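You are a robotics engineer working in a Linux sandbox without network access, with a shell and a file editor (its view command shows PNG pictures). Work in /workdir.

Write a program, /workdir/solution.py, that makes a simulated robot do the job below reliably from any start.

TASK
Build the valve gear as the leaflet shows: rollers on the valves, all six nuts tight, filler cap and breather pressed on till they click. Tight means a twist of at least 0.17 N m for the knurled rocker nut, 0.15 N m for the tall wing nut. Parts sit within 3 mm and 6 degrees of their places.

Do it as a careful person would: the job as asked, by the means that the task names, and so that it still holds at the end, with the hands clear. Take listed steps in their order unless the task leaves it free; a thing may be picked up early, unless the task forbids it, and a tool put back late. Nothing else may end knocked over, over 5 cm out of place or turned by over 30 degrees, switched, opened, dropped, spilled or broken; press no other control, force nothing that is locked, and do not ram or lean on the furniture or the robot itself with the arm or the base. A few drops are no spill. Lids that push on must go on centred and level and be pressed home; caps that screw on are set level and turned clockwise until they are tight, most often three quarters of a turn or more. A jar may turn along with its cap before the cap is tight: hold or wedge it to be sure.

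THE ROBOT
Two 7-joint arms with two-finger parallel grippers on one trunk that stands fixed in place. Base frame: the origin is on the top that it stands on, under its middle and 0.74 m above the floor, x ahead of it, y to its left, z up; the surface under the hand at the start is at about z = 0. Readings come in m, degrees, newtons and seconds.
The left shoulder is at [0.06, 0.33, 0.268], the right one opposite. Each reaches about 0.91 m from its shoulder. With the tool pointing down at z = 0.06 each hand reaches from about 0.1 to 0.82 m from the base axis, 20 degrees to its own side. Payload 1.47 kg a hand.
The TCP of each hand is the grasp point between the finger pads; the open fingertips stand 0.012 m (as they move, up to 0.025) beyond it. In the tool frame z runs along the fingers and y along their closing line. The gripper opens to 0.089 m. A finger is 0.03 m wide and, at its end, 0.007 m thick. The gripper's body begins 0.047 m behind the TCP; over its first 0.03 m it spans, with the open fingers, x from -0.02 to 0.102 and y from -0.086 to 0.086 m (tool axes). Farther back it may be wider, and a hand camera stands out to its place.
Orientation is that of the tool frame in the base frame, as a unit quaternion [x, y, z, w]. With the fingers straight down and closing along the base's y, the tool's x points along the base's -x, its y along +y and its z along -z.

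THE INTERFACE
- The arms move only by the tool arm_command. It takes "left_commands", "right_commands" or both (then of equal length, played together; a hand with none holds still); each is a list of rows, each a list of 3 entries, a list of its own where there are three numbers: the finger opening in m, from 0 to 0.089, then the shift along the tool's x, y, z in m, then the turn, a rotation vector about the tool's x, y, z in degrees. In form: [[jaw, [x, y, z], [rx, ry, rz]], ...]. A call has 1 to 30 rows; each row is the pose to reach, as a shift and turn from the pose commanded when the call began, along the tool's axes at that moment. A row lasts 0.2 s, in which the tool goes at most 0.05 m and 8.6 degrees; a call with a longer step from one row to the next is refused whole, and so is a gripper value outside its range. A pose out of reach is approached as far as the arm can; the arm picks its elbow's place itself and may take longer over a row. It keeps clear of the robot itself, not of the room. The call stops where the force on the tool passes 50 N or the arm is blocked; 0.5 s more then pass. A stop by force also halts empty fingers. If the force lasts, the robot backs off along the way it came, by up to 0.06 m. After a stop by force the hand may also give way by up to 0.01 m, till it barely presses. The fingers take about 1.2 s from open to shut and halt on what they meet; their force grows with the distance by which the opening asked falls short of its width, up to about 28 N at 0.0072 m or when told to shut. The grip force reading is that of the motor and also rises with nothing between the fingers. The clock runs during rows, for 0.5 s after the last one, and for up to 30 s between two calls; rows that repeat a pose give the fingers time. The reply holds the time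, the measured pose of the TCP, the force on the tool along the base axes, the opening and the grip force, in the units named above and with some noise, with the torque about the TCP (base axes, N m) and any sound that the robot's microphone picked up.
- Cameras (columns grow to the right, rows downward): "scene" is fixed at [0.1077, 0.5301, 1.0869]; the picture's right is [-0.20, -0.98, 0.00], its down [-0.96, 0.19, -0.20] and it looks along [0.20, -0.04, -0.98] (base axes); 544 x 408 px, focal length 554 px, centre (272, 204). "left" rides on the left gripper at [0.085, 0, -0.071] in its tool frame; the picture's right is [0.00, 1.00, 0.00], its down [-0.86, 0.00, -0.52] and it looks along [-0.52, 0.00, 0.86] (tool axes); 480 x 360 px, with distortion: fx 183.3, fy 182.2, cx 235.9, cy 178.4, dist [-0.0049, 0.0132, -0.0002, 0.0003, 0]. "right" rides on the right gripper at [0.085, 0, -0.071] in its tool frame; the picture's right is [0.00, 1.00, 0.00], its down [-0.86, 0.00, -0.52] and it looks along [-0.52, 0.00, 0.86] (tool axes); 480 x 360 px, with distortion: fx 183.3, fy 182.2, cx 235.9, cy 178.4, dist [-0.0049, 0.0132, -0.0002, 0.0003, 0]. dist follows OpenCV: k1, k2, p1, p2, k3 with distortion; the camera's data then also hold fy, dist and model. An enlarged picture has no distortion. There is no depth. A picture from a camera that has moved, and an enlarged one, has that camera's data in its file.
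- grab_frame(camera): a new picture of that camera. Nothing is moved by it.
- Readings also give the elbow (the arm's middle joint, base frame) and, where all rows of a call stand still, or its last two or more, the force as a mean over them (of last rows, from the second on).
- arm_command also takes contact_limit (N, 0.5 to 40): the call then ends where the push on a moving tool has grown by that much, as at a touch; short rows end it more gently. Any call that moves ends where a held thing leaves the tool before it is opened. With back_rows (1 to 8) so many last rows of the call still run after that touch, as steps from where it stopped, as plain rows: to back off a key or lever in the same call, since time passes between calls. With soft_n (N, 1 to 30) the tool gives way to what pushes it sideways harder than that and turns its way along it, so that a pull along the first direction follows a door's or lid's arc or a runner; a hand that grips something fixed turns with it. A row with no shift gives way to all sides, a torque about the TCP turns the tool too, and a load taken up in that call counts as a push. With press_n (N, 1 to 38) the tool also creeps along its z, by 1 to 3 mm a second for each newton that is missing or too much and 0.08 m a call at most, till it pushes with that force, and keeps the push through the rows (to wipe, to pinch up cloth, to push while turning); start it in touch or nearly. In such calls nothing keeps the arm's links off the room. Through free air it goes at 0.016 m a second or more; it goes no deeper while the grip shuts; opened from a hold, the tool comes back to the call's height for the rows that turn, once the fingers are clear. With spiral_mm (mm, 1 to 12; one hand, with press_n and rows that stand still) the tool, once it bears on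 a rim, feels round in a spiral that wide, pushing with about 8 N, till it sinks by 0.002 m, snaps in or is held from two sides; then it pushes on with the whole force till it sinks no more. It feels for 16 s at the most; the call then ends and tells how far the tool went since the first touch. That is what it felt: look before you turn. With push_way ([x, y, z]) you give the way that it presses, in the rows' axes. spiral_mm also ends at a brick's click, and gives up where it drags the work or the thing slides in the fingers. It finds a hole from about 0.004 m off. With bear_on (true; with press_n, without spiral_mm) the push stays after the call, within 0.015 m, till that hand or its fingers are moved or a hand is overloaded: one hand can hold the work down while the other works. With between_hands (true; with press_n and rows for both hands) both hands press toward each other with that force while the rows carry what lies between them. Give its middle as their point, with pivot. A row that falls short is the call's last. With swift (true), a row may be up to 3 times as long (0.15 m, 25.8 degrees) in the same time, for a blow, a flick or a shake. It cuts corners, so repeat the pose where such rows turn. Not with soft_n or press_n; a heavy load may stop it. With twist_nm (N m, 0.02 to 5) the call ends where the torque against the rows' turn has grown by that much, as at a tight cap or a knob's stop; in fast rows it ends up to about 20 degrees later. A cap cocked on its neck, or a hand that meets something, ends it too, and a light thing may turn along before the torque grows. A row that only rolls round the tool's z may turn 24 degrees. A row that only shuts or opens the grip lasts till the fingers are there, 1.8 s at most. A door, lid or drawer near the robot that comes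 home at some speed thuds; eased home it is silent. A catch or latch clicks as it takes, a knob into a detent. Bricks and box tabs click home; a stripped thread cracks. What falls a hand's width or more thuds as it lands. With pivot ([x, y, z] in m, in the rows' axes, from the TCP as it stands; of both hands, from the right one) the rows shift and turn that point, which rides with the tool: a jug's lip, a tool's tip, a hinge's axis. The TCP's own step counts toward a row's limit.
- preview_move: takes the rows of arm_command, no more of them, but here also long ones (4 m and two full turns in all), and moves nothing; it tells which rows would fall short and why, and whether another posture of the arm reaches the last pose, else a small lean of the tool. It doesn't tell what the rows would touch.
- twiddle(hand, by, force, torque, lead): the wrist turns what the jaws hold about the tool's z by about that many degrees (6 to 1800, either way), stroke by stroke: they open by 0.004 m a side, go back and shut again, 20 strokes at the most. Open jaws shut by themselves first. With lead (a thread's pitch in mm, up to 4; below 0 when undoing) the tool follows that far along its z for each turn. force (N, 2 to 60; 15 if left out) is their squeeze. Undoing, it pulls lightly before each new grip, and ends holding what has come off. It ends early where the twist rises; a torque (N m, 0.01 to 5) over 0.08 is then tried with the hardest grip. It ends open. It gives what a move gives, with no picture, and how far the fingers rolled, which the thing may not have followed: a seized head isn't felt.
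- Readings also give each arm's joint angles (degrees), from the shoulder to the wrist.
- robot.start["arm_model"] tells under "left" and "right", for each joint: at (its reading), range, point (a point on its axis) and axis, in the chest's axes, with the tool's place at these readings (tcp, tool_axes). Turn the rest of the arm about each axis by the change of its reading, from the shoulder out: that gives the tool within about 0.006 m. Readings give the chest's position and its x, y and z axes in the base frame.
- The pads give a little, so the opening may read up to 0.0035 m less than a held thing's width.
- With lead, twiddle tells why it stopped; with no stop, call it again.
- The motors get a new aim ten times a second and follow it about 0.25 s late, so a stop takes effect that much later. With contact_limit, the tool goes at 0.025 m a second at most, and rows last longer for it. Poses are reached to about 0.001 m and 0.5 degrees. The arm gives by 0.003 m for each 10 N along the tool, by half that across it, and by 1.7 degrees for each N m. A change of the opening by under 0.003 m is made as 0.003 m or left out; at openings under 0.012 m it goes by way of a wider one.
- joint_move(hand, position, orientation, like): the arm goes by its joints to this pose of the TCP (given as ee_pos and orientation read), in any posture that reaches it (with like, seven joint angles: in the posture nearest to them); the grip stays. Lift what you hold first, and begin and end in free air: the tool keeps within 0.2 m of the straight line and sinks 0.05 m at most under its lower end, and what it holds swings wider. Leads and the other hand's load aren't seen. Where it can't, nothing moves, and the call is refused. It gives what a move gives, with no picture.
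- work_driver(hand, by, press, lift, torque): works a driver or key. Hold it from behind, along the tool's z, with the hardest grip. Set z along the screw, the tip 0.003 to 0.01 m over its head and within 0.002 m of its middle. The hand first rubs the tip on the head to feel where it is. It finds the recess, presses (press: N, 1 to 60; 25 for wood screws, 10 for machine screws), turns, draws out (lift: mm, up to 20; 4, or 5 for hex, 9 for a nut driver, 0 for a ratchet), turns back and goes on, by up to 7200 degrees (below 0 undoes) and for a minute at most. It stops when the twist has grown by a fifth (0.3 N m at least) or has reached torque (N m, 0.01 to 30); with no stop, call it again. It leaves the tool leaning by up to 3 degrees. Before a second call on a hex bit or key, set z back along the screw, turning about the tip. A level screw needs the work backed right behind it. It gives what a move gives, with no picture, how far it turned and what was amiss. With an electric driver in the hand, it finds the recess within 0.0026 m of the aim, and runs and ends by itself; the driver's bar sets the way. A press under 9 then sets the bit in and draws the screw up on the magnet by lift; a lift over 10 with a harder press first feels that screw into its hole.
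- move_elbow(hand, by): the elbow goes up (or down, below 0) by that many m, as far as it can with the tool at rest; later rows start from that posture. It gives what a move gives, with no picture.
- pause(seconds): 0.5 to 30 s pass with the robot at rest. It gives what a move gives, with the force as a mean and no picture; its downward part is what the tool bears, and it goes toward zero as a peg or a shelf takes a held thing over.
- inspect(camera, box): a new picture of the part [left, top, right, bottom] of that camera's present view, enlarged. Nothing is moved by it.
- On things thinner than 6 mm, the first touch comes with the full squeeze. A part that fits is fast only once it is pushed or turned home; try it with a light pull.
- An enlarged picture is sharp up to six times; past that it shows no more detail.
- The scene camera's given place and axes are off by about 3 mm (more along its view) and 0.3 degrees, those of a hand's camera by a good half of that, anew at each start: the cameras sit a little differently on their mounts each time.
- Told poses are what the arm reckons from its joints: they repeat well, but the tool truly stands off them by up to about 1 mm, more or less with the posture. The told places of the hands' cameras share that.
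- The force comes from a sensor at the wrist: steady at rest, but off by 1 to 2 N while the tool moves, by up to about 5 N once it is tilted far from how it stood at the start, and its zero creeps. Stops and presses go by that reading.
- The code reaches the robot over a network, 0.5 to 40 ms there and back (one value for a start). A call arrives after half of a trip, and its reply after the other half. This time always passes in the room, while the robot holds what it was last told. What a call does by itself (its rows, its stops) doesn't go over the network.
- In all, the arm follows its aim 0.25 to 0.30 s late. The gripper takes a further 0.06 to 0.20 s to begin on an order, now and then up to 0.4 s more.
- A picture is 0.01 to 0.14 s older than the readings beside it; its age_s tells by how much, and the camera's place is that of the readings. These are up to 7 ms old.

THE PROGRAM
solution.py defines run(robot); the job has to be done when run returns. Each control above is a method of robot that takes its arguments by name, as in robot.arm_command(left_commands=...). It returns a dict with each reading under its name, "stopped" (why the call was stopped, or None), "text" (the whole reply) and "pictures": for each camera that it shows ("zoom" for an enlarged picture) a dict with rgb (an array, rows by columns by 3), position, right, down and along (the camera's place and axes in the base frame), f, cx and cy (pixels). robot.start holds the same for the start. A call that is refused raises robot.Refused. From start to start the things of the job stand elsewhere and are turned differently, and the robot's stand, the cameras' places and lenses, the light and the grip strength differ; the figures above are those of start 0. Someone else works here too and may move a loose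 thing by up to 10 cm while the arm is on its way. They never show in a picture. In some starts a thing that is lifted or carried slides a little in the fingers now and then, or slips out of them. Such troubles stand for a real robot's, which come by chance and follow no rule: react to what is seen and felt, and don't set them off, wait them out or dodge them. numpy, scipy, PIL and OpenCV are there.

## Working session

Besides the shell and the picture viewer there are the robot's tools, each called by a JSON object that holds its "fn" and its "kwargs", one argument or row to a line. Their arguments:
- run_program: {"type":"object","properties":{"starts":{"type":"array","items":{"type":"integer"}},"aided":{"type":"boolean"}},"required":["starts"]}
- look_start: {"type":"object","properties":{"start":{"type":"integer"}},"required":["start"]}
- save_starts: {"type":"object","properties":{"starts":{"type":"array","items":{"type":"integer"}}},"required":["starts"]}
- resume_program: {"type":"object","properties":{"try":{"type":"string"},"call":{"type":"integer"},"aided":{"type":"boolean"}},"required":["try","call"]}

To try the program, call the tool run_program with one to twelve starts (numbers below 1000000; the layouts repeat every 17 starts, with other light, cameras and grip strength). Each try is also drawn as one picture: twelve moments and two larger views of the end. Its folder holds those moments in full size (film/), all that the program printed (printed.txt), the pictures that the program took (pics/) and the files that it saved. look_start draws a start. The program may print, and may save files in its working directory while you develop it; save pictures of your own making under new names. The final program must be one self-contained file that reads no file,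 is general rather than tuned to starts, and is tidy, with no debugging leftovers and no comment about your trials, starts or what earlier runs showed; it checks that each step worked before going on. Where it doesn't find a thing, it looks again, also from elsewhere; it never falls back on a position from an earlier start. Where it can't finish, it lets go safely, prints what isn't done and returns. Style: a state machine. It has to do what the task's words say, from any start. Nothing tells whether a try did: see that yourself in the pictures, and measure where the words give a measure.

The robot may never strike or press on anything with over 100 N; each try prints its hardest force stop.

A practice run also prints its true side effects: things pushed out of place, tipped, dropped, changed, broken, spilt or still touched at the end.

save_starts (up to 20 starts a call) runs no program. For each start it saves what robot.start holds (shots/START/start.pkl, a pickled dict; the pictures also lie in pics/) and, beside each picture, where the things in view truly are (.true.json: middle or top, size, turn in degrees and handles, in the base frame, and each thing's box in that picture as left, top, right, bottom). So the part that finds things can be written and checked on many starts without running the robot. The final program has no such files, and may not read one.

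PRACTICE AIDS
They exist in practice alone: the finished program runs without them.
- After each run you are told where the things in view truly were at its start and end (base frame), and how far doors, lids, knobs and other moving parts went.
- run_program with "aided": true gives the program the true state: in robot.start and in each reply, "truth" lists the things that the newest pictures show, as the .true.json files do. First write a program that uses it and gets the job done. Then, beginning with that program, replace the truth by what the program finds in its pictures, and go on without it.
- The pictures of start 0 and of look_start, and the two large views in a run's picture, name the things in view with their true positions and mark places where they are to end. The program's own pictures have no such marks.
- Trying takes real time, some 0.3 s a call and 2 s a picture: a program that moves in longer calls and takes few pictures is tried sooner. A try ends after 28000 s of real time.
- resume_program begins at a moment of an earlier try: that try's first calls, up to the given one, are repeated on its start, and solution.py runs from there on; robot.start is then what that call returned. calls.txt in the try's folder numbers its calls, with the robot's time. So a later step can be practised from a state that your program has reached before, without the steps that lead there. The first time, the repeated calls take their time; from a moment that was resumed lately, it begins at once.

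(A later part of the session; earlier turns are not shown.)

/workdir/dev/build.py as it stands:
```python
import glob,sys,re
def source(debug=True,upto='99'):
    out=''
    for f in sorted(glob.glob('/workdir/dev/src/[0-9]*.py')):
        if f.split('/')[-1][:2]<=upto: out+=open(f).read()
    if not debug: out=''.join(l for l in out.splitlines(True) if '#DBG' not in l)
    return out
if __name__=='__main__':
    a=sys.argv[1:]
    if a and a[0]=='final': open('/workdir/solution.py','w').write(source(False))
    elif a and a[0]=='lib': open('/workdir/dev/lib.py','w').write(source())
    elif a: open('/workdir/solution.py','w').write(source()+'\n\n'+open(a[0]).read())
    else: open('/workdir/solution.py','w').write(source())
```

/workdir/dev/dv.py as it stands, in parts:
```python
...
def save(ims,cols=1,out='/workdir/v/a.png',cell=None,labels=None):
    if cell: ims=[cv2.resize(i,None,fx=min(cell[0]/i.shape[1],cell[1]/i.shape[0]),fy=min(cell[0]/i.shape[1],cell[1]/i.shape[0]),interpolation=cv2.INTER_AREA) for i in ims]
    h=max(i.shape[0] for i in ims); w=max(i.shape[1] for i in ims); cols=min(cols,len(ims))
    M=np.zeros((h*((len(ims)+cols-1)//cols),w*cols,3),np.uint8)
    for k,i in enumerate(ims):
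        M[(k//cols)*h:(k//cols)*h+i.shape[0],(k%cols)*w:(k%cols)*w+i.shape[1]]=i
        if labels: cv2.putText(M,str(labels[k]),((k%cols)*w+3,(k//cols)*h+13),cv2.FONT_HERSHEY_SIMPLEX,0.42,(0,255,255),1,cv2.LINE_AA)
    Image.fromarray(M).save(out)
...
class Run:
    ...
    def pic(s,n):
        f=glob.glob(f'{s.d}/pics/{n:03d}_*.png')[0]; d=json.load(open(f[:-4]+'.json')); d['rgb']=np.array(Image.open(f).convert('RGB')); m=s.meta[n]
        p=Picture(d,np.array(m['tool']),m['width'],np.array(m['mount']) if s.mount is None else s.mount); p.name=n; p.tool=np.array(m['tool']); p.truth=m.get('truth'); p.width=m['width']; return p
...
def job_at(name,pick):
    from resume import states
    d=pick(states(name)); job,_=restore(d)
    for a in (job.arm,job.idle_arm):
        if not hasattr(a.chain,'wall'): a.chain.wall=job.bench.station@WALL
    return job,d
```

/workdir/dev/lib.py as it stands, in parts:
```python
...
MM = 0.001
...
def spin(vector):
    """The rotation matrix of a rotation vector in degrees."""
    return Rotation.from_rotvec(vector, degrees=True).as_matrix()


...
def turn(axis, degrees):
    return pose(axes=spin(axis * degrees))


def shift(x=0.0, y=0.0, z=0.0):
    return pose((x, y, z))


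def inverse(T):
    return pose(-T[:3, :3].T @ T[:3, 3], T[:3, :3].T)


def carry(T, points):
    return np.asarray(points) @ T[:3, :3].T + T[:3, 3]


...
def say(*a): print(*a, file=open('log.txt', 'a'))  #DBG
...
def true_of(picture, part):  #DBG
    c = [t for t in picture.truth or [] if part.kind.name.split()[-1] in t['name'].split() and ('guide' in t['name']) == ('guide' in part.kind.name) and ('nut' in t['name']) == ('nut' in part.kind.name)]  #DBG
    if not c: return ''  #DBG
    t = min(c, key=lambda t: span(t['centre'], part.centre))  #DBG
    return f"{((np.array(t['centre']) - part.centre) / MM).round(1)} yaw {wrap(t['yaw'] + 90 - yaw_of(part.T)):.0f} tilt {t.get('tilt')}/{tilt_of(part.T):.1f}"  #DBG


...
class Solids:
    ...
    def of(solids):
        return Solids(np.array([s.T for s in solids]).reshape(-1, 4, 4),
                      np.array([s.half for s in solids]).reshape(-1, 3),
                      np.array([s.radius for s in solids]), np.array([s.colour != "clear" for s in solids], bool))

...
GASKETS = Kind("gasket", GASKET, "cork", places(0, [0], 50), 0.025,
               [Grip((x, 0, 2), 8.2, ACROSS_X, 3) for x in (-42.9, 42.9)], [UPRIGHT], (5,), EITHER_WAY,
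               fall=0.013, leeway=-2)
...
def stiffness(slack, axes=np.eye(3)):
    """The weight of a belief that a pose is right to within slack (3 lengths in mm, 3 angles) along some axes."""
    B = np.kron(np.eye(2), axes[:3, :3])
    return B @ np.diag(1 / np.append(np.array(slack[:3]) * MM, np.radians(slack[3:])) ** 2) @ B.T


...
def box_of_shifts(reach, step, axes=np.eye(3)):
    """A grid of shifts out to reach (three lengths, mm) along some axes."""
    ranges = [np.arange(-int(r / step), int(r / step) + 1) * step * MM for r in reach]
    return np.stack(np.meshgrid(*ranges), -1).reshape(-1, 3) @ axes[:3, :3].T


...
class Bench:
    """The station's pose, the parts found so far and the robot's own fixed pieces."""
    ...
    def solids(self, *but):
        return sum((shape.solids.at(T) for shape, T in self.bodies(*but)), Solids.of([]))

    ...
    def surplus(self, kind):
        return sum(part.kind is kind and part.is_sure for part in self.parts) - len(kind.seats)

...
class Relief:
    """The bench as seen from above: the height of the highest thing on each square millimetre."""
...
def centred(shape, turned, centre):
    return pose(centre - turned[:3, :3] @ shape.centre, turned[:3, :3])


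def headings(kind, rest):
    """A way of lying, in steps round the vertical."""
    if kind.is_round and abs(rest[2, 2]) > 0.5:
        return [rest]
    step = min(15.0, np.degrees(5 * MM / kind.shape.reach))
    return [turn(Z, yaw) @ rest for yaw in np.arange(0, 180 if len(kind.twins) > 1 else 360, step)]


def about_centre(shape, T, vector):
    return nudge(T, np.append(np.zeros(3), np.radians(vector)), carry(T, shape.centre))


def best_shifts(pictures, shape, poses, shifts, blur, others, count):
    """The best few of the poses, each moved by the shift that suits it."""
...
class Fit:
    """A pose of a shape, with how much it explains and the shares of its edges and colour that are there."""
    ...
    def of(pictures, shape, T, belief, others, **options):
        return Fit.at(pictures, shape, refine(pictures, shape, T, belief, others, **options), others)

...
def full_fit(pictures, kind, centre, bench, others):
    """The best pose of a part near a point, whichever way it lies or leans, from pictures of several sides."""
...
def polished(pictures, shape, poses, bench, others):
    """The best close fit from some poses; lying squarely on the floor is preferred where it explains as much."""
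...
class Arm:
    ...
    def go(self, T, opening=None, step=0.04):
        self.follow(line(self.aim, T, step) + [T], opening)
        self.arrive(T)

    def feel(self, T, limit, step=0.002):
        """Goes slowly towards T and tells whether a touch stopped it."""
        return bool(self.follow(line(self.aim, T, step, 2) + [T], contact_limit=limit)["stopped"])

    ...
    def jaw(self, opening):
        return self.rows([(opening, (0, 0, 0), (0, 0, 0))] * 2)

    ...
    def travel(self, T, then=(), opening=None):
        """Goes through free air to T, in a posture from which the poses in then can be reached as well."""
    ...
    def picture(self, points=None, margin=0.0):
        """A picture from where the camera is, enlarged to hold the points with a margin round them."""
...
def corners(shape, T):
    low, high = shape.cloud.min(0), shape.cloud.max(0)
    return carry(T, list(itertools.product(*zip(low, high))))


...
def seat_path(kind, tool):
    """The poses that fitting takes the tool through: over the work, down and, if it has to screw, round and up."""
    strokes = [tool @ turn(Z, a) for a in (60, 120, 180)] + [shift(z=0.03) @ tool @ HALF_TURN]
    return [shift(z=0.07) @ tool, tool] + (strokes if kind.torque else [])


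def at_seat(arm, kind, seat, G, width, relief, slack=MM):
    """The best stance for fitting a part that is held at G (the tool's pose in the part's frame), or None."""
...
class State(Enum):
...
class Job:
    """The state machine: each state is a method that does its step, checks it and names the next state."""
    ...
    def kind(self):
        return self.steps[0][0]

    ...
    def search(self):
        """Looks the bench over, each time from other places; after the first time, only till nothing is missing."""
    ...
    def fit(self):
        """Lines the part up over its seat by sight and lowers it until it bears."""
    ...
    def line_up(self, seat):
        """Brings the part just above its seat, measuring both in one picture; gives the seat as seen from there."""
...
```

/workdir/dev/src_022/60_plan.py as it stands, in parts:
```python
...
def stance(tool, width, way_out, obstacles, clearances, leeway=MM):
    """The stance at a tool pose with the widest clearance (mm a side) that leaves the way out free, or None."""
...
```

View /workdir/v/a.png

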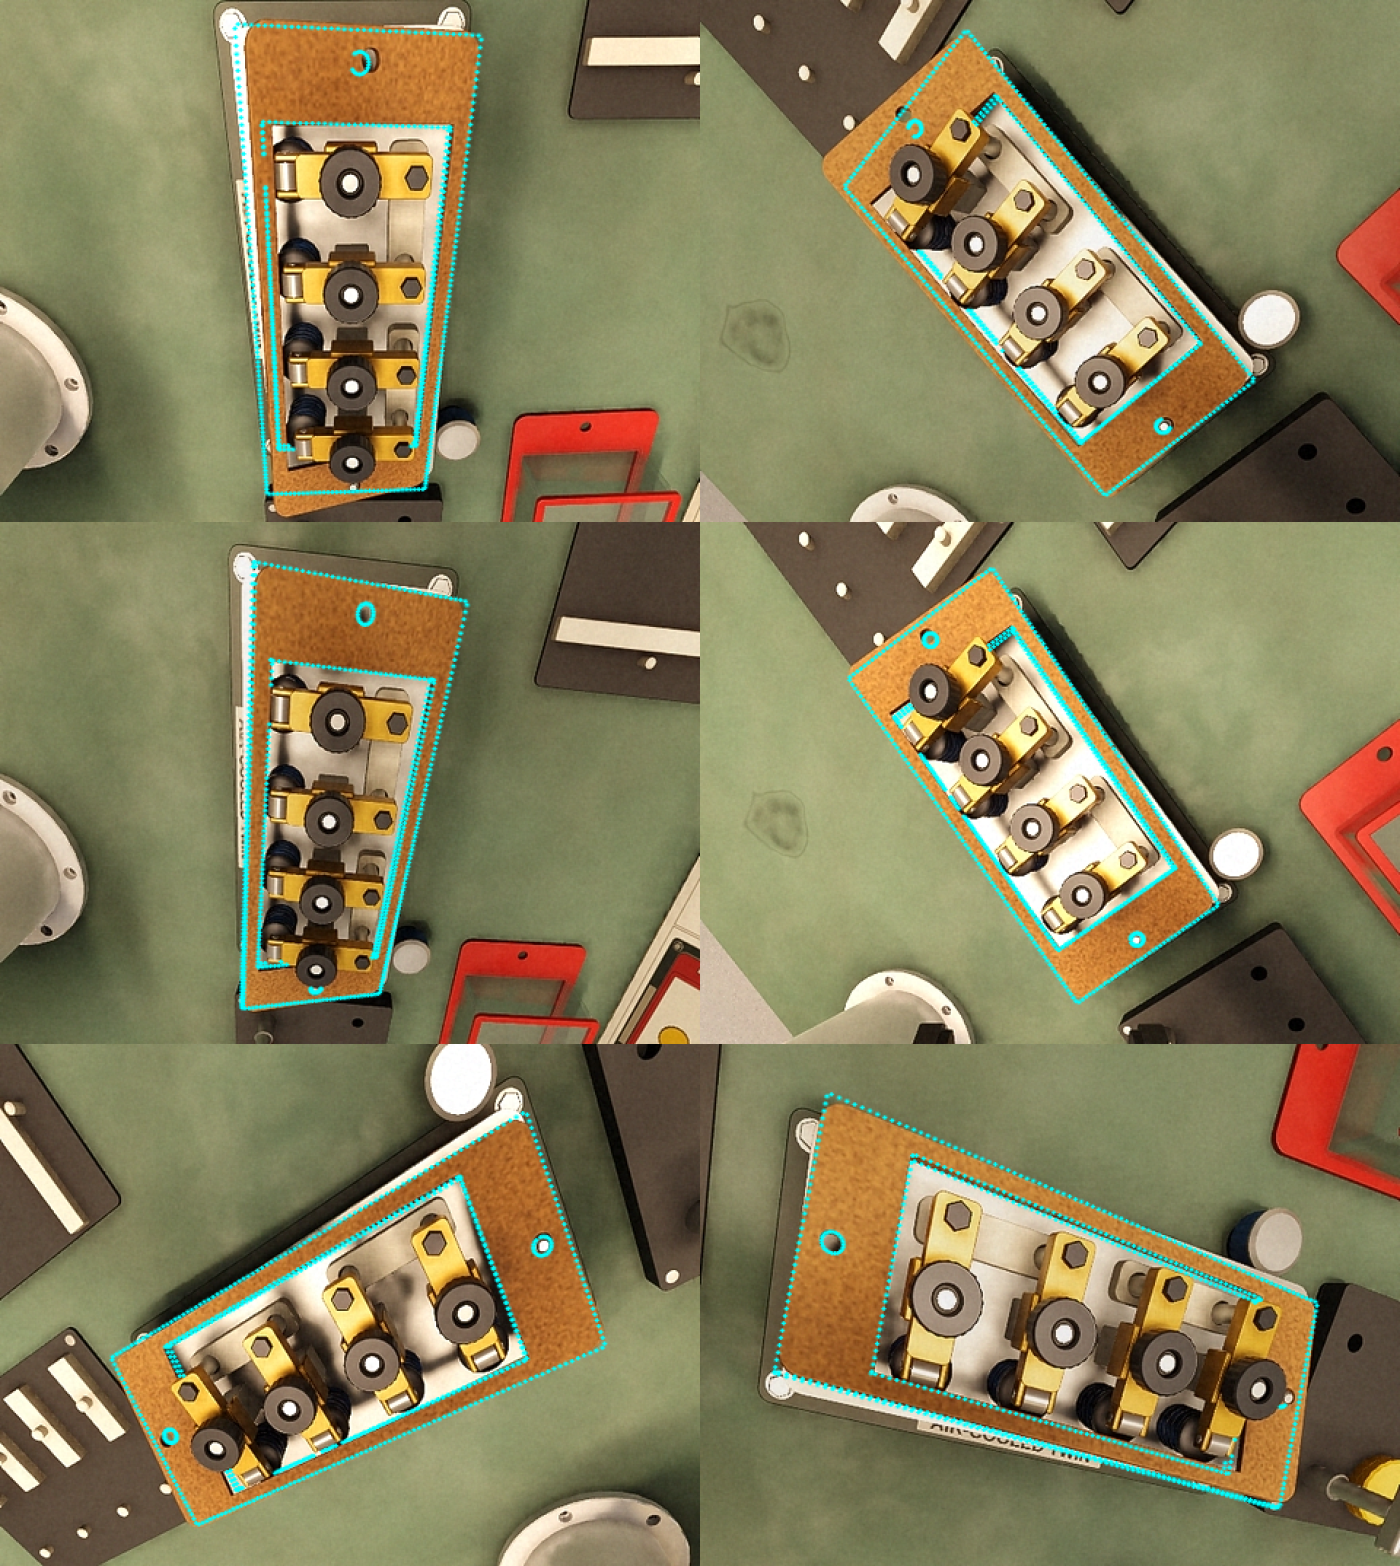

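```bash
cd /workdir; cat > /tmp/g1.py <<'EOF'
from dv import *
r=Run('026_start86')
job,d=job_at('026_start86',lambda S:[s for s in S if s['state']=='MEASURE' and s['steps']==6][1])
part,bench=job.part,job.bench
others=bench.solids(part)
import re
prs=[eval(re.search(r'\[.*?\]',l).group(0)) for l in r.log if 'examined gasket' in l][1:]
for ns in prs:
    pics=[r.pic(n) for n in ns]
    for leans in ((5,12,20),(6,14,22),(8,20),(5,10,16,22)):
        GASKETS.leans=leans; t=time.time()
        f=full_fit(pics,GASKETS,part.centre,bench,others); print(ns,leans,f,round(time.time()-t,1))
EOF
./py /tmp/g1.py
```

```text
[569, 571] (5, 12, 20) <(292.5,392.1,62.3) yaw -0.0 tilt 10.7 m1580 e0.41 t0.87> 2.4
[569, 571] (6, 14, 22) <(292.7,392.6,65.5) yaw 177.0 tilt 18.1 m1880 e0.43 t0.92> 2.2
[569, 571] (8, 20) <(291.0,392.1,62.4) yaw 177.9 tilt 9.3 m1770 e0.44 t0.90> 2.0
[569, 571] (5, 10, 16, 22) <(291.2,391.7,51.2) yaw 177.8 tilt 0.6 m1500 e0.41 t0.88> 2.5
[652, 654] (5, 12, 20) <(293.4,392.3,69.8) yaw 178.2 tilt 21.5 m2487 e0.64 t0.95> 2.3
[652, 654] (6, 14, 22) <(293.2,392.3,68.1) yaw 177.8 tilt 20.4 m2339 e0.59 t0.95> 2.2
[652, 654] (8, 20) <(293.3,392.3,68.8) yaw 178.0 tilt 21.1 m2409 e0.62 t0.95> 2.0
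[652, 654] (5, 10, 16, 22) <(293.3,392.3,69.3) yaw 178.1 tilt 21.4 m2462 e0.64 t0.95> 2.5
[675, 677] (5, 12, 20) <(292.9,393.5,57.9) yaw 178.0 tilt 11.7 m1430 e0.44 t0.83> 2.4
[675, 677] (6, 14, 22) <(292.8,393.8,53.7) yaw 178.0 tilt 6.9 m1436 e0.47 t0.81> 2.4
[675, 677] (8, 20) <(292.8,393.8,53.6) yaw 178.1 tilt 6.9 m1433 e0.47 t0.81> 2.2
[675, 677] (5, 10, 16, 22) <(292.7,393.8,53.7) yaw 178.0 tilt 7.1 m1434 e0.47 t0.82> 2.7
[722, 724] (5, 12, 20) <(293.5,392.5,71.1) yaw 178.3 tilt 22.6 m2494 e0.64 t0.96> 2.2
[722, 724] (6, 14, 22) <(293.0,392.5,65.6) yaw 177.0 tilt 18.4 m1870 e0.42 t0.93> 2.1
[722, 724] (8, 20) <(293.0,392.5,69.2) yaw 178.1 tilt 20.5 m2260 e0.55 t0.95> 1.8
[722, 724] (5, 10, 16, 22) <(293.4,392.5,70.8) yaw 178.3 tilt 22.5 m2474 e0.63 t0.96> 2.3
[772, 774] (5, 12, 20) <(293.3,392.9,72.3) yaw 178.4 tilt 23.4 m2613 e0.69 t0.96> 2.1
[772, 774] (6, 14, 22) <(293.3,392.9,71.9) yaw 178.4 tilt 23.1 m2595 e0.68 t0.96> 2.0
[772, 774] (8, 20) <(291.6,392.9,67.4) yaw 178.3 tilt 15.2 m2086 e0.53 t0.93> 1.8
[772, 774] (5, 10, 16, 22) <(293.3,392.9,72.0) yaw 178.4 tilt 23.2 m2598 e0.68 t0.96> 2.3
[805, 807] (5, 12, 20) <(293.1,392.7,70.8) yaw 178.4 tilt 22.4 m2476 e0.62 t0.96> 2.2
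[805, 807] (6, 14, 22) <(292.9,392.1,61.4) yaw 178.1 tilt 17.5 m1671 e0.39 t0.91> 2.2
[805, 807] (8, 20) <(292.9,393.3,60.8) yaw 178.1 tilt 17.4 m1600 e0.37 t0.91> 1.9
[805, 807] (5, 10, 16, 22) <(293.0,392.5,67.4) yaw 178.3 tilt 20.9 m2093 e0.49 t0.95> 2.5
[848, 850] (5, 12, 20) <(292.7,393.7,54.4) yaw 178.2 tilt 7.3 m1404 e0.45 t0.81> 2.3
[848, 850] (6, 14, 22) <(291.5,394.0,50.2) yaw 177.9 tilt 0.3 m1400 e0.45 t0.82> 2.1
[848, 850] (8, 20) <(291.5,394.0,50.2) yaw 177.9 tilt 0.3 m1400 e0.45 t0.82> 1.8
[848, 850] (5, 10, 16, 22) <(292.6,393.7,55.0) yaw 178.1 tilt 7.8 m1425 e0.46 t0.82> 2.3
[880, 882] (5, 12, 20) <(292.8,392.9,65.6) yaw 178.3 tilt 20.9 m2087 e0.51 t0.94> 2.0
[880, 882] (6, 14, 22) <(291.2,393.4,50.6) yaw 178.0 tilt 4.3 m1890 e0.57 t0.91> 1.9
[880, 882] (8, 20) <(291.2,392.9,65.7) yaw 178.1 tilt 12.6 m2186 e0.58 t0.92> 1.9
[880, 882] (5, 10, 16, 22) <(291.5,392.9,66.7) yaw 178.1 tilt 14.0 m2203 e0.58 t0.92> 2.3
```

```bash
cd /workdir; cat > /tmp/g1.py <<'EOF'
from dv import *
r=Run('026_start86')
job,d=job_at('026_start86',lambda S:[s for s in S if s['state']=='MEASURE' and s['steps']==6][1])
part,bench=job.part,job.bench
others=bench.solids(part)
import re
def ff(pictures, kind, centre, bench, others, mode):
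    shape, fits = kind.shape, []
    k = max(1.0, shape.reach / 0.04)
    for rest in kind.rests:
        poses = [centred(shape, turned, centre) for turned in headings(kind, rest)]
        poses = best_shifts(pictures, shape, poses, box_of_shifts((7.5, 7.5, 7.5), 2.5), 1.7, others, 3)
        for T in poses:
            leaning = [about_centre(shape, T, spin(Z * way) @ X * lean) for lean in kind.leans for way in range(0, 360, 45)]
            if mode>0: leaning=[shift(z=carry(T,shape.cloud)[:,2].min()-carry(L,shape.cloud)[:,2].min())@L for L in leaning]
            tol=(6,4,3,2,1.4,1,0.7)
            fits += [Fit.of(pictures, shape, start, stiffness((5, 5, 5, 12, 12, 12)), others, tolerances=tol)
                     for start in [T] + best_shifts(pictures, shape, leaning, k*box_of_shifts((3, 3, 3), 1.5), k, others, 2)]
    return polished(pictures, shape, [fit.T for fit in sorted(fits, key=lambda fit: -fit.merit)[:3]], bench, others)
prs=[eval(re.search(r'\[.*?\]',l).group(0)) for l in r.log if 'examined gasket' in l][1:]
for ns in prs:
    pics=[r.pic(n) for n in ns]
    for leans,mode in (((8,20),0),((8,20),1),((5,12,20),0),((5,12,20),1)):
        GASKETS.leans=leans; t=time.time()
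        f=ff(pics,GASKETS,part.centre,bench,others,mode); print(ns,leans,mode,f,round(time.time()-t,1))
EOF
./py /tmp/g1.py
```

```text
[569, 571] (8, 20) 0 <(293.7,392.6,72.6) yaw 178.4 tilt 23.3 m2622 e0.68 t0.95> 2.2
[569, 571] (8, 20) 1 <(293.7,392.6,72.6) yaw 178.4 tilt 23.3 m2622 e0.68 t0.95> 2.1
[569, 571] (5, 12, 20) 0 <(293.7,392.6,72.6) yaw 178.4 tilt 23.3 m2622 e0.68 t0.95> 2.3
[569, 571] (5, 12, 20) 1 <(293.7,392.6,72.6) yaw 178.4 tilt 23.3 m2622 e0.68 t0.95> 2.2
[652, 654] (8, 20) 0 <(293.5,392.5,71.1) yaw -1.6 tilt 22.3 m2571 e0.67 t0.95> 1.9
[652, 654] (8, 20) 1 <(293.6,392.5,71.8) yaw 178.3 tilt 23.1 m2584 e0.68 t0.95> 2.1
[652, 654] (5, 12, 20) 0 <(293.6,392.5,71.5) yaw -1.6 tilt 22.7 m2572 e0.67 t0.95> 2.4
[652, 654] (5, 12, 20) 1 <(293.6,392.5,71.8) yaw 178.3 tilt 23.1 m2584 e0.68 t0.95> 2.5
[675, 677] (8, 20) 0 <(293.6,392.9,72.6) yaw 178.3 tilt 24.1 m2471 e0.68 t0.95> 2.2
[675, 677] (8, 20) 1 <(293.6,392.9,72.6) yaw 178.3 tilt 24.1 m2473 e0.68 t0.95> 2.2
[675, 677] (5, 12, 20) 0 <(291.6,393.9,50.1) yaw 177.8 tilt 0.3 m1423 e0.46 t0.82> 2.4
[675, 677] (5, 12, 20) 1 <(293.6,392.9,72.6) yaw 178.3 tilt 24.1 m2473 e0.68 t0.95> 2.4
[722, 724] (8, 20) 0 <(293.7,392.6,72.1) yaw 178.4 tilt 23.4 m2535 e0.65 t0.96> 2.2
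[722, 724] (8, 20) 1 <(293.8,392.6,72.2) yaw -1.6 tilt 23.6 m2534 e0.65 t0.96> 2.2
[722, 724] (5, 12, 20) 0 <(293.8,392.6,72.2) yaw 178.4 tilt 23.6 m2533 e0.65 t0.96> 2.4
[722, 724] (5, 12, 20) 1 <(293.8,392.6,72.2) yaw -1.6 tilt 23.6 m2534 e0.65 t0.96> 2.3
[772, 774] (8, 20) 0 <(293.4,392.9,72.4) yaw 178.4 tilt 23.6 m2620 e0.69 t0.96> 2.0
[772, 774] (8, 20) 1 <(293.4,392.9,72.4) yaw 178.4 tilt 23.6 m2619 e0.69 t0.96> 2.0
[772, 774] (5, 12, 20) 0 <(293.4,392.9,72.4) yaw 178.4 tilt 23.6 m2620 e0.69 t0.96> 2.3
[772, 774] (5, 12, 20) 1 <(293.4,392.9,72.4) yaw 178.4 tilt 23.6 m2619 e0.69 t0.96> 2.4
[805, 807] (8, 20) 0 <(293.3,392.8,71.9) yaw 178.4 tilt 23.6 m2529 e0.65 t0.96> 2.5
[805, 807] (8, 20) 1 <(293.3,392.8,71.9) yaw 178.4 tilt 23.6 m2529 e0.65 t0.96> 2.5
[805, 807] (5, 12, 20) 0 <(293.3,392.8,71.9) yaw 178.4 tilt 23.6 m2530 e0.65 t0.96> 2.8
[805, 807] (5, 12, 20) 1 <(293.3,392.8,71.9) yaw 178.4 tilt 23.6 m2529 e0.65 t0.96> 2.8
[848, 850] (8, 20) 0 <(293.5,392.8,72.8) yaw 178.4 tilt 24.0 m2408 e0.65 t0.95> 2.4
[848, 850] (8, 20) 1 <(293.6,392.8,72.8) yaw -1.6 tilt 24.1 m2407 e0.65 t0.95> 2.4
[848, 850] (5, 12, 20) 0 <(292.9,393.5,65.8) yaw 178.9 tilt 21.0 m1617 e0.46 t0.89> 2.7
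[848, 850] (5, 12, 20) 1 <(293.6,392.8,72.8) yaw -1.6 tilt 24.1 m2407 e0.65 t0.95> 2.9
[880, 882] (8, 20) 0 <(293.6,392.6,72.5) yaw 178.3 tilt 23.6 m2653 e0.70 t0.96> 2.4
[880, 882] (8, 20) 1 <(293.6,392.6,72.5) yaw 178.3 tilt 23.6 m2651 e0.70 t0.96> 2.4
[880, 882] (5, 12, 20) 0 <(293.6,392.6,72.5) yaw -1.7 tilt 23.6 m2651 e0.70 t0.96> 2.7
[880, 882] (5, 12, 20) 1 <(293.6,392.6,72.5) yaw 178.3 tilt 23.6 m2651 e0.70 t0.96> 2.8
```

```bash
cd /workdir; cat >> /tmp/g1.py <<'EOF'
print(f.T.round(3)); print(carry(inverse(bench.station)@f.T,np.array([(0,96,0),(0,-96,0),(47,106,0),(-47,106,0),(47,-106,0),(-47,-106,0)])*MM)*1000)
save([r.pic(563).rgb, r.pic(569).rgb, r.pic(571).rgb, r.pic(882).rgb],2,cell=(700,525))
EOF
sed -i 's/^for ns in prs:/for ns in prs[-1:]:/; s/for leans,mode in .*/for leans,mode in (((8,20),0),):/' /tmp/g1.py; ./py /tmp/g1.py
```

```text
[880, 882] (8, 20) 0 <(293.6,392.6,72.5) yaw 178.3 tilt 23.6 m2653 e0.70 t0.96> 2.5
[[-0.916 -0.034  0.4    0.294]
 [ 0.027 -0.999 -0.023  0.393]
 [ 0.4   -0.01   0.916  0.073]
 [ 0.     0.     0.     1.   ]]
[[  -0.3995  -95.9719   71.4198]
 [   6.3848   95.9001   73.1807]
 [ -43.7817 -104.6169   90.1881]
 [  42.2759 -107.3136   52.4681]
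 [ -36.2907  107.2418   92.1325]
 [  49.767   104.5451   54.4124]]
```

View /workdir/v/a.png

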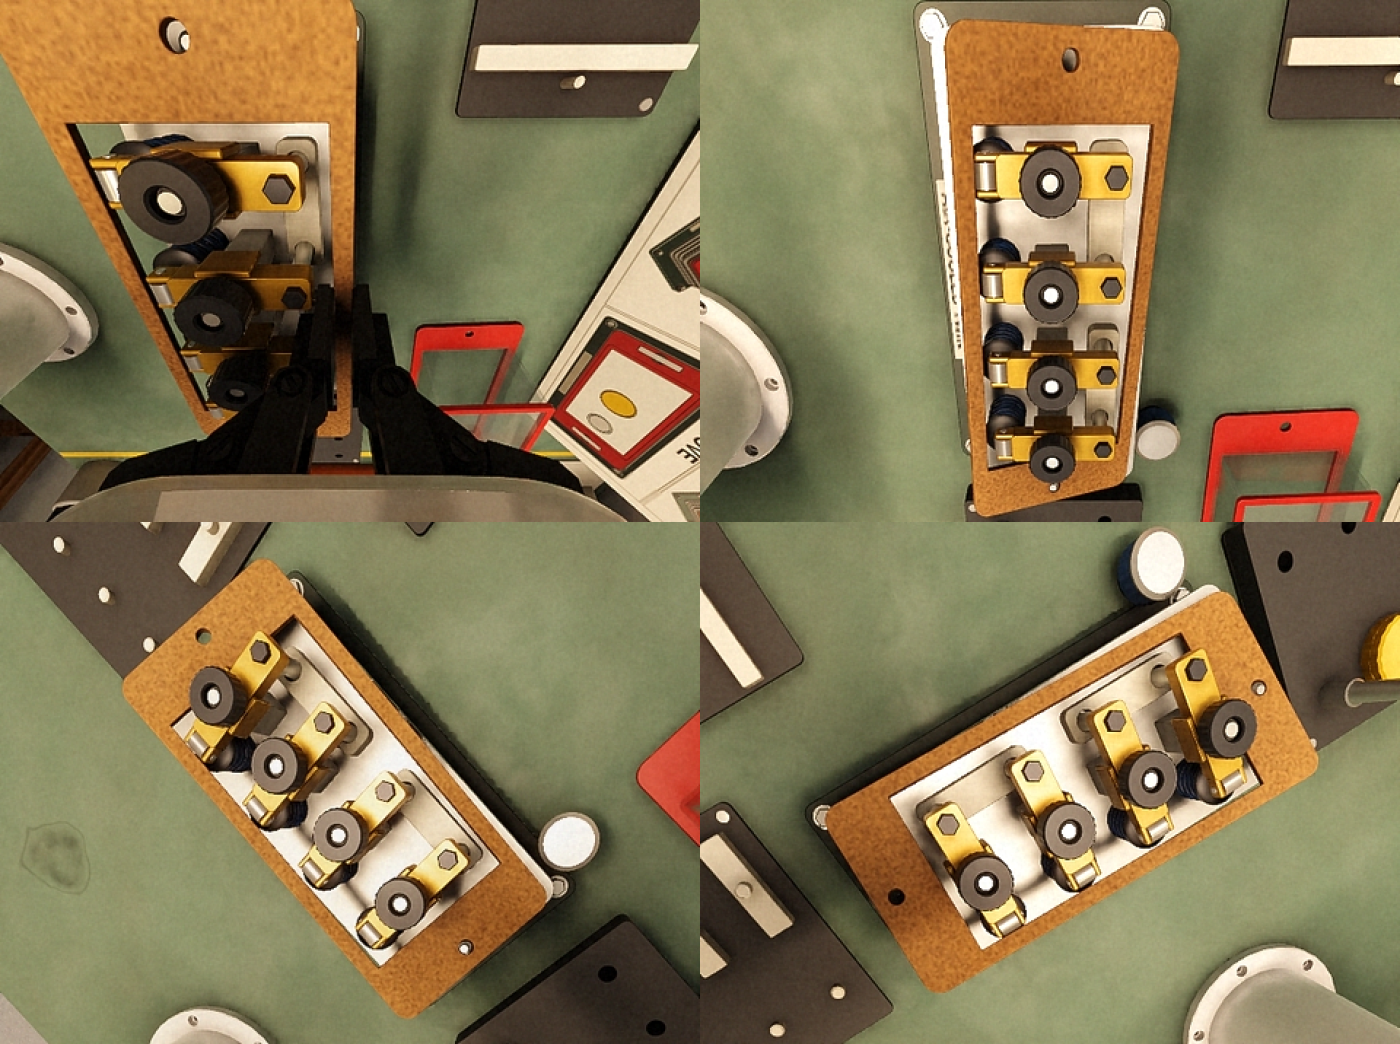

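```bash
cd /workdir; cat > dev/t5.py <<'EOF'


def run(robot):
    job = Job(robot)
    job.steps = [s for s in job.steps if s[0] in (GASKETS,)]
    Bench.missing = lambda self: [k for k in (GASKETS,) if self.surplus(k) < 0]
    state = State.GET_READY
    while state is not State.FIT:
        say(f"{job.arm.reply['t']:.0f} cpu{_time.process_time():.0f} {state.name}")
        state = getattr(job, state.name.lower())() if state is not State.SEARCH else State.CHOOSE
    arm, bench, part, kind = job.arm, job.bench, job.part, job.kind
    job.stance = at_seat(arm, kind, job.seat, inverse(arm.hold), arm.held_width, Relief(bench.solids(part)), 3 * MM)
    path = seat_path(kind, job.stance.T)
    arm.travel(path[0], path[1:])
    offs = [(0, 0, 0), (1, 0, 0), (-1, 0, 0), (0, 1, 0), (0, -1, 0), (1.7, 0, 0), (-1.7, 0, 0), (0, 1.7, 0), (0, -1.7, 0), (0, 0, 0.8), (0, 0, -0.8), (2.5, 0, 0), (-2.5, 0, 0), (0, 2.5, 0), (0, -2.5, 0)]
    for dx, dy, dyaw in offs:
        job.to_seat = True
        try:
            seat = job.line_up(job.seat)
        except Trouble as t:
            say('TROUBLE', t); break
        seat = shift(dx * MM, dy * MM) @ seat @ turn(Z, dyaw)
        arm.go(shift(z=kind.entry + 0.005) @ seat @ inverse(arm.hold))
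        arm.jaw(0.0)
        f0, t0, w0 = arm.force, arm.torque, arm.width
        arm.feel(shift(z=kind.fall) @ seat @ inverse(arm.hold), 6)
        st = bool(arm.reply['stopped'])
        arm.jaw(0.0)
        pic = arm.picture(corners(part.shape, part.T), 0.02)
        fit = Fit.of([pic], part.shape, part.T, stiffness((0.6, 0.2, 0.3, 0.2, 0.2, 0.5), arm.T), bench.solids(part))
        say('OFF', dx, dy, dyaw, st, f'h {(part.T[2, 3] - seat[2, 3]) / MM:.1f}', (arm.force - f0).round(1), (arm.torque - t0).round(2), w0, arm.width, pic.name, fit, true_of(pic, part), [(t['centre'], t['yaw'], t.get('tilt')) for t in pic.truth if 'gasket' in t['name']])
        arm.go(shift(z=0.025) @ arm.aim, step=0.01)
EOF
python3 dev/build.py dev/t5.py
```

```text
(no output)
```

{"fn": "run_program", "kwargs": {
  "starts": [86,90],
  "aided": true
}}

```text
start 86: the program ran to its end; ended at 120 s after 87 calls; force stops 0; side effects: twin gasket is still touched; picture: runs/028_start86/film.png
truly, at the start (base frame, m): pushrod middle [0.326, 0.23, 0.039], turned -90.0 degrees; rocker arm middle [0.296, 0.718, 0.01], turned -92.0 degrees; pushrod middle [0.326, 0.19, 0.039], turned -90.0 degrees; rocker arm middle [0.117, 0.477, 0.01], turned -42.0 degrees; pushrod middle [0.326, 0.15, 0.039], turned -90.0 degrees; rocker arm middle [0.273, 0.642, 0.014], turned -26.0 degrees; pushrod middle [0.326, 0.11, 0.039], turned -90.0 degrees; rocker arm middle [0.145, 0.717, 0.01], turned -107.0 degrees; pushrod guide middle [0.135, 0.243, 0.005], turned -96.0 degrees; pushrod guide middle [0.386, 0.439, 0.005], turned 122.0 degrees; cork gasket middle [0.424, 0.613, 0.01], turned -84.0 degrees; clear rocker cover middle [0.448, 0.2, 0.043], turned -87.0 degrees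; knurled rocker nut middle [0.054, 0.604, 0.008], turned -79.0 degrees; knurled rocker nut middle [0.42, 0.356, 0.008], turned -93.0 degrees; knurled rocker nut middle [0.164, 0.309, 0.008], turned 62.0 degrees; knurled rocker nut middle [0.183, 0.398, 0.008], turned -103.0 degrees
truly, at the end (base frame, m): pushrod middle [0.326, 0.23, 0.039], turned -90.0 degrees; rocker arm middle [0.296, 0.718, 0.01], turned -92.0 degrees; pushrod middle [0.326, 0.19, 0.039], turned -90.0 degrees; rocker arm middle [0.117, 0.477, 0.01], turned -42.0 degrees; pushrod middle [0.326, 0.15, 0.039], turned -90.0 degrees; rocker arm middle [0.273, 0.642, 0.014], turned -26.0 degrees; pushrod middle [0.326, 0.11, 0.039], turned -90.0 degrees; rocker arm middle [0.145, 0.717, 0.01], turned -107.0 degrees; pushrod guide middle [0.135, 0.243, 0.005], turned -96.0 degrees; pushrod guide middle [0.386, 0.439, 0.005], turned 122.0 degrees; cork gasket middle [0.293, 0.386, 0.094], turned -90.0 degrees; clear rocker cover middle [0.448, 0.2, 0.043], turned -87.0 degrees; knurled rocker nut middle [0.054, 0.604, 0.008], turned -79.0 degrees; knurled rocker nut middle [0.42, 0.356, 0.008], turned -93.0 degrees; knurled rocker nut middle [0.164, 0.309, 0.008], turned 62.0 degrees; knurled rocker nut middle [0.183, 0.398, 0.008], turned -103.0 degrees

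start 90: the program ran to its end; ended at 187 s after 145 calls; force stops 0; side effects: none; picture: runs/028_start90/film.png
truly, at the start (base frame, m): pushrod middle [0.326, 0.03, 0.039], turned -90.0 degrees; rocker arm middle [0.224, 0.223, 0.013], turned -19.0 degrees; pushrod middle [0.326, -0.01, 0.039], turned -90.0 degrees; rocker arm middle [0.328, 0.435, 0.018], turned -90.0 degrees; pushrod middle [0.326, -0.05, 0.039], turned -90.0 degrees; rocker arm middle [0.116, 0.237, 0.01], turned -57.0 degrees; pushrod middle [0.326, -0.09, 0.039], turned -90.0 degrees; rocker arm middle [0.089, 0.123, 0.01], turned -34.0 degrees; pushrod guide middle [0.461, 0.208, 0.005], turned -2.0 degrees; pushrod guide middle [0.375, 0.238, 0.005], turned 175.0 degrees; cork gasket middle [0.45, 0.377, 0.014], turned -90.0 degrees; clear rocker cover middle [0.439, 0.035, 0.043], turned -91.0 degrees; knurled rocker nut middle [0.276, 0.384, 0.012], turned 23.0 degrees; knurled rocker nut middle [0.366, 0.186, 0.008], turned 67.0 degrees; knurled rocker nut middle [0.148, 0.486, 0.008], turned -113.0 degrees; knurled rocker nut middle [0.181, 0.378, 0.008], turned 175.0 degrees
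truly, at the end (base frame, m): pushrod middle [0.326, 0.03, 0.039], turned -90.0 degrees; rocker arm middle [0.224, 0.223, 0.013], turned -19.0 degrees; pushrod middle [0.326, -0.01, 0.039], turned -90.0 degrees; rocker arm middle [0.328, 0.435, 0.018], turned -90.0 degrees; pushrod middle [0.326, -0.05, 0.039], turned -90.0 degrees; rocker arm middle [0.116, 0.237, 0.01], turned -57.0 degrees; pushrod middle [0.326, -0.09, 0.039], turned -90.0 degrees; rocker arm middle [0.089, 0.123, 0.01], turned -34.0 degrees; pushrod guide middle [0.461, 0.208, 0.005], turned -2.0 degrees; pushrod guide middle [0.375, 0.238, 0.005], turned 175.0 degrees; cork gasket middle [0.307, 0.192, 0.07], turned 82.0 degrees; clear rocker cover middle [0.439, 0.035, 0.043], turned -91.0 degrees; knurled rocker nut middle [0.276, 0.384, 0.012], turned 23.0 degrees; knurled rocker nut middle [0.366, 0.186, 0.008], turned 67.0 degrees; knurled rocker nut middle [0.148, 0.486, 0.008], turned -113.0 degrees; knurled rocker nut middle [0.181, 0.378, 0.008], turned 175.0 degrees
```

```bash
cd /workdir; for s in 86 90; do grep -E "OFF|TROUBLE|head <|calibr" runs/028_start$s/log.txt | cut -c1-250; done; cat > /tmp/g2.py <<'EOF'
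from dv import *
import re
ims=[];lab=[]
for s in (86,90):
    r=Run(f'028_start{s}')
    for l in r.log:
        if l.startswith('OFF'):
            n=int(re.search(r' (\d+) <',l).group(1)); ims.append(r.pic(n).rgb); lab.append(f'{s} {n} '+' '.join(l.split()[1:4]))
save(ims,4,cell=(400,300),labels=lab)
EOF
./py /tmp/g2.py
```

```text
calibrated (290.7,392.7,0.3) yaw 0.1 tilt 0.1 [0.7 0.  3.9]
  head <(290.6,392.4,0.1) yaw 0.1 tilt 0.1 m1124 e0.55 t0.75> [-0.1 -0.3 -0.2] error 0.8
OFF 0 0 0 False h 13.3 [-0.2 -0.3  0.1] [ 0.05 -0.04  0.01] 0.008 0.008 50 <(290.6,392.7,63.6) yaw 0.1 tilt 0.2 m786 e0.73 t0.92> [-0.6  0.3  0.5] yaw -0 tilt 0/0.0 [([0.29, 0.393, 0.066], -90.0, 0)]
  head <(290.6,392.4,0.1) yaw 0.1 tilt 0.1 m1121 e0.54 t0.75> [-0.1 -0.2 -0.1] error 0.4
OFF 1 0 0 False h 14.0 [-2.3  1.  -0.2] [0.09 0.03 0.05] 0.008 0.008 62 <(291.2,392.2,64.1) yaw 0.2 tilt 0.4 m803 e0.75 t0.92> [-0.2 -0.3 -0.2] yaw 0 tilt 0/0.3 [([0.291, 0.392, 0.066], -90.0, 0)]
  head <(290.6,392.5,0.2) yaw 0.1 tilt 0.0 m1110 e0.55 t0.74> [-0.1 -0.2 -0.1] error 0.2
OFF -1 0 0 False h 13.2 [-0.1  0.2  0.1] [-0.04 -0.02  0.  ] 0.008 0.008 74 <(290.2,392.5,63.3) yaw 0.3 tilt 0.1 m793 e0.73 t0.94> [-1.1  0.5  0.7] yaw -0 tilt 0/0.3 [([0.289, 0.393, 0.066], -90.0, 0)]
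  head <(290.7,392.5,0.3) yaw 0.1 tilt 0.0 m1120 e0.55 t0.75> [ 0.  -0.1 -0. ] error 0.6
OFF 0 1 0 False h 13.4 [-0.5 -3.3  0.3] [0.02 0.02 0.1 ] 0.008 0.0084 86 <(290.4,393.6,63.5) yaw 0.1 tilt 0.1 m643 e0.65 t0.84> [-0.3 -0.3  4.4] yaw -0 tilt 6/0.2 [([0.29, 0.393, 0.07], -90.0, 6)]
  head <(290.5,392.3,0.1) yaw 0.1 tilt 0.0 m1030 e0.55 t0.74> [-0.2 -0.4 -0.1] error 6.5
  head <(290.5,392.6,0.3) yaw 0.1 tilt 0.1 m964 e0.56 t0.70> [-0.2 -0.1  0. ] error 0.8
OFF 0 -1 0 False h 13.5 [0.1 0.1 2. ] [-0.03  0.07  0.  ] 0.008 0.0088 101 <(290.9,391.5,63.7) yaw 0.0 tilt 0.1 m270 e0.31 t0.73> [ 2.3 -6.5 12.2] yaw 0 tilt 20/0.1 [([0.293, 0.385, 0.078], -90.0, 20)]
TROUBLE the gasket does not show in the fingers
calibrated (289.7,192.8,0.3) yaw -0.1 tilt 0.1 [-0.4 -0.8  2.2]
  head <(289.9,192.5,-0.2) yaw 0.0 tilt 0.1 m928 e0.49 t0.71> [ 0.2 -0.4 -0.4] error 0.8
OFF 0 0 0 False h 13.3 [-0.2  0.4 -0.4] [-0.07 -0.03  0.  ] 0.008 0.008 53 <(290.0,192.6,63.0) yaw 180.0 tilt 0.4 m737 e0.67 t0.94> [ 0.1  0.5 -0.2] yaw 0 tilt 1/0.3 [([0.29, 0.193, 0.065], 90.0, 1)]
  head <(289.9,192.3,-0.1) yaw -0.0 tilt 0.1 m908 e0.48 t0.71> [ 0.3 -0.5 -0.3] error 0.4
OFF 1 0 0 False h 13.3 [-1.1 -0.3  0.5] [ 0.01  0.1  -0.15] 0.008 0.008 65 <(290.5,192.3,63.6) yaw 180.0 tilt 0.4 m621 e0.53 t0.93> [-0.5 -0.   1.7] yaw -0 tilt 3/0.3 [([0.29, 0.192, 0.067], 90.0, 3)]
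  head <(289.9,192.3,-0.1) yaw -0.0 tilt 0.1 m887 e0.48 t0.70> [ 0.2 -0.5 -0.4] error 0.7
OFF -1 0 0 False h 13.0 [ 1.9 -0.3  0.6] [ 0.02 -0.12 -0.22] 0.008 0.008 77 <(289.3,192.3,62.4) yaw 179.7 tilt 0.2 m727 e0.64 t0.93> [-0.1 -0.2  0.1] yaw 0 tilt 1/0.1 [([0.289, 0.192, 0.065], 90.0, 1)]
  head <(289.9,192.5,-0.2) yaw -0.1 tilt 0.0 m765 e0.47 t0.65> [ 0.3 -0.4 -0.5] error 0.6
OFF 0 1 0 False h 12.7 [-0.3 -0.5  0.1] [ 0.07 -0.05  0.01] 0.008 0.008 89 <(290.0,193.0,62.6) yaw -180.0 tilt 0.0 m763 e0.68 t0.94> [-0.1  0.   0.6] yaw -0 tilt 0/0.0 [([0.29, 0.193, 0.065], 90.0, 0)]
  head <(290.0,192.3,-0.3) yaw -0.0 tilt 0.1 m807 e0.48 t0.66> [ 0.3 -0.5 -0.6] error 0.7
OFF 0 -1 0 False h 13.5 [-0.2  0.8 -0.2] [ 0.03 -0.01 -0.04] 0.008 0.008 100 <(289.8,191.6,63.2) yaw 179.9 tilt 0.1 m776 e0.69 t0.94> [0.2 0.3 0.8] yaw 0 tilt 0/0.1 [([0.29, 0.192, 0.066], 90.0, 0)]
  head <(289.7,192.3,-0.1) yaw -0.0 tilt 0.1 m828 e0.47 t0.67> [ 0.1 -0.5 -0.4] error 0.3
OFF 1.7 0 0 False h 13.4 [-3.2  0.6  3.5] [-0.25  0.17 -0.07] 0.008 0.0084 112 <(290.3,191.8,63.8) yaw -179.8 tilt 0.8 m543 e0.54 t0.82> [ 0.8 -0.   6.7] yaw 0 tilt 10/0.7 [([0.291, 0.192, 0.072], 90.0, 10)]
  head <(290.3,192.3,-0.1) yaw -0.0 tilt 0.1 m823 e0.48 t0.66> [ 0.6 -0.6 -0.4] error 1.9
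OFF -1.7 0 0 False h 13.2 [ 3.1 -1.3  0.7] [ 0.03 -0.06 -0.03] 0.0084 0.0084 123 <(289.3,192.5,62.9) yaw -180.0 tilt 0.4 m627 e0.62 t0.85> [0.7 0.4 2.9] yaw 0 tilt 9/0.3 [([0.29, 0.193, 0.068], 90.0, 9)]
  head <(289.8,192.5,0.0) yaw -0.1 tilt 0.1 m855 e0.49 t0.67> [ 0.2 -0.4 -0.2] error 1.1
OFF 0 1.7 0 False h 13.7 [-1.1 -3.1  1.5] [-0.14  0.12 -0.08] 0.008 0.0084 135 <(289.6,192.6,63.6) yaw 179.9 tilt 0.2 m489 e0.43 t0.83> [ 0.4 -0.   7.3] yaw 0 tilt 11/0.2 [([0.29, 0.193, 0.073], 90.0, 11)]
  head <(290.0,192.4,-0.2) yaw -0.0 tilt 0.1 m1046 e0.50 t0.73> [ 0.3 -0.4 -0.4] error 1.2
OFF 0 -1.7 0 False h 12.8 [ 0.2 -0.8  1.3] [0.08 0.   0.03] 0.008 0.0087 146 <(290.1,189.5,62.2) yaw -179.4 tilt 0.2 m506 e0.45 t0.84> [ 2.1 -0.4 13.4] yaw 1 tilt 21/0.1 [([0.292, 0.19, 0.078], 91.0, 21)]
  head <(290.0,192.3,0.1) yaw -0.1 tilt 0.1 m891 e0.50 t0.69> [ 0.3 -0.6 -0.2] error 1.0
OFF 0 0 0.8 False h 12.6 [-0.4 -0.1  0.7] [-0.06  0.01  0.01] 0.0084 0.0084 157 <(290.5,192.4,62.5) yaw -179.0 tilt 0.2 m492 e0.44 t0.84> [ 1.5  1.1 10.3] yaw 0 tilt 18/0.2 [([0.292, 0.193, 0.075], 91.0, 18)]
  head <(290.0,192.6,-0.1) yaw -0.1 tilt 0.1 m887 e0.48 t0.70> [ 0.3 -0.2 -0.4] error 1.5
OFF 0 0 -0.8 True h 16.1 [ 0.  -0.2  0.4] [0.01 0.   0.01] 0.0084 0.0 168 <(289.7,192.0,65.9) yaw 179.6 tilt 0.3 m14 e0.18 t0.57> [17.1 -0.7  2. ] yaw -7 tilt 28/0.3 [([0.307, 0.192, 0.07], 82.0, 28)]
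TROUBLE the gasket has slipped
```

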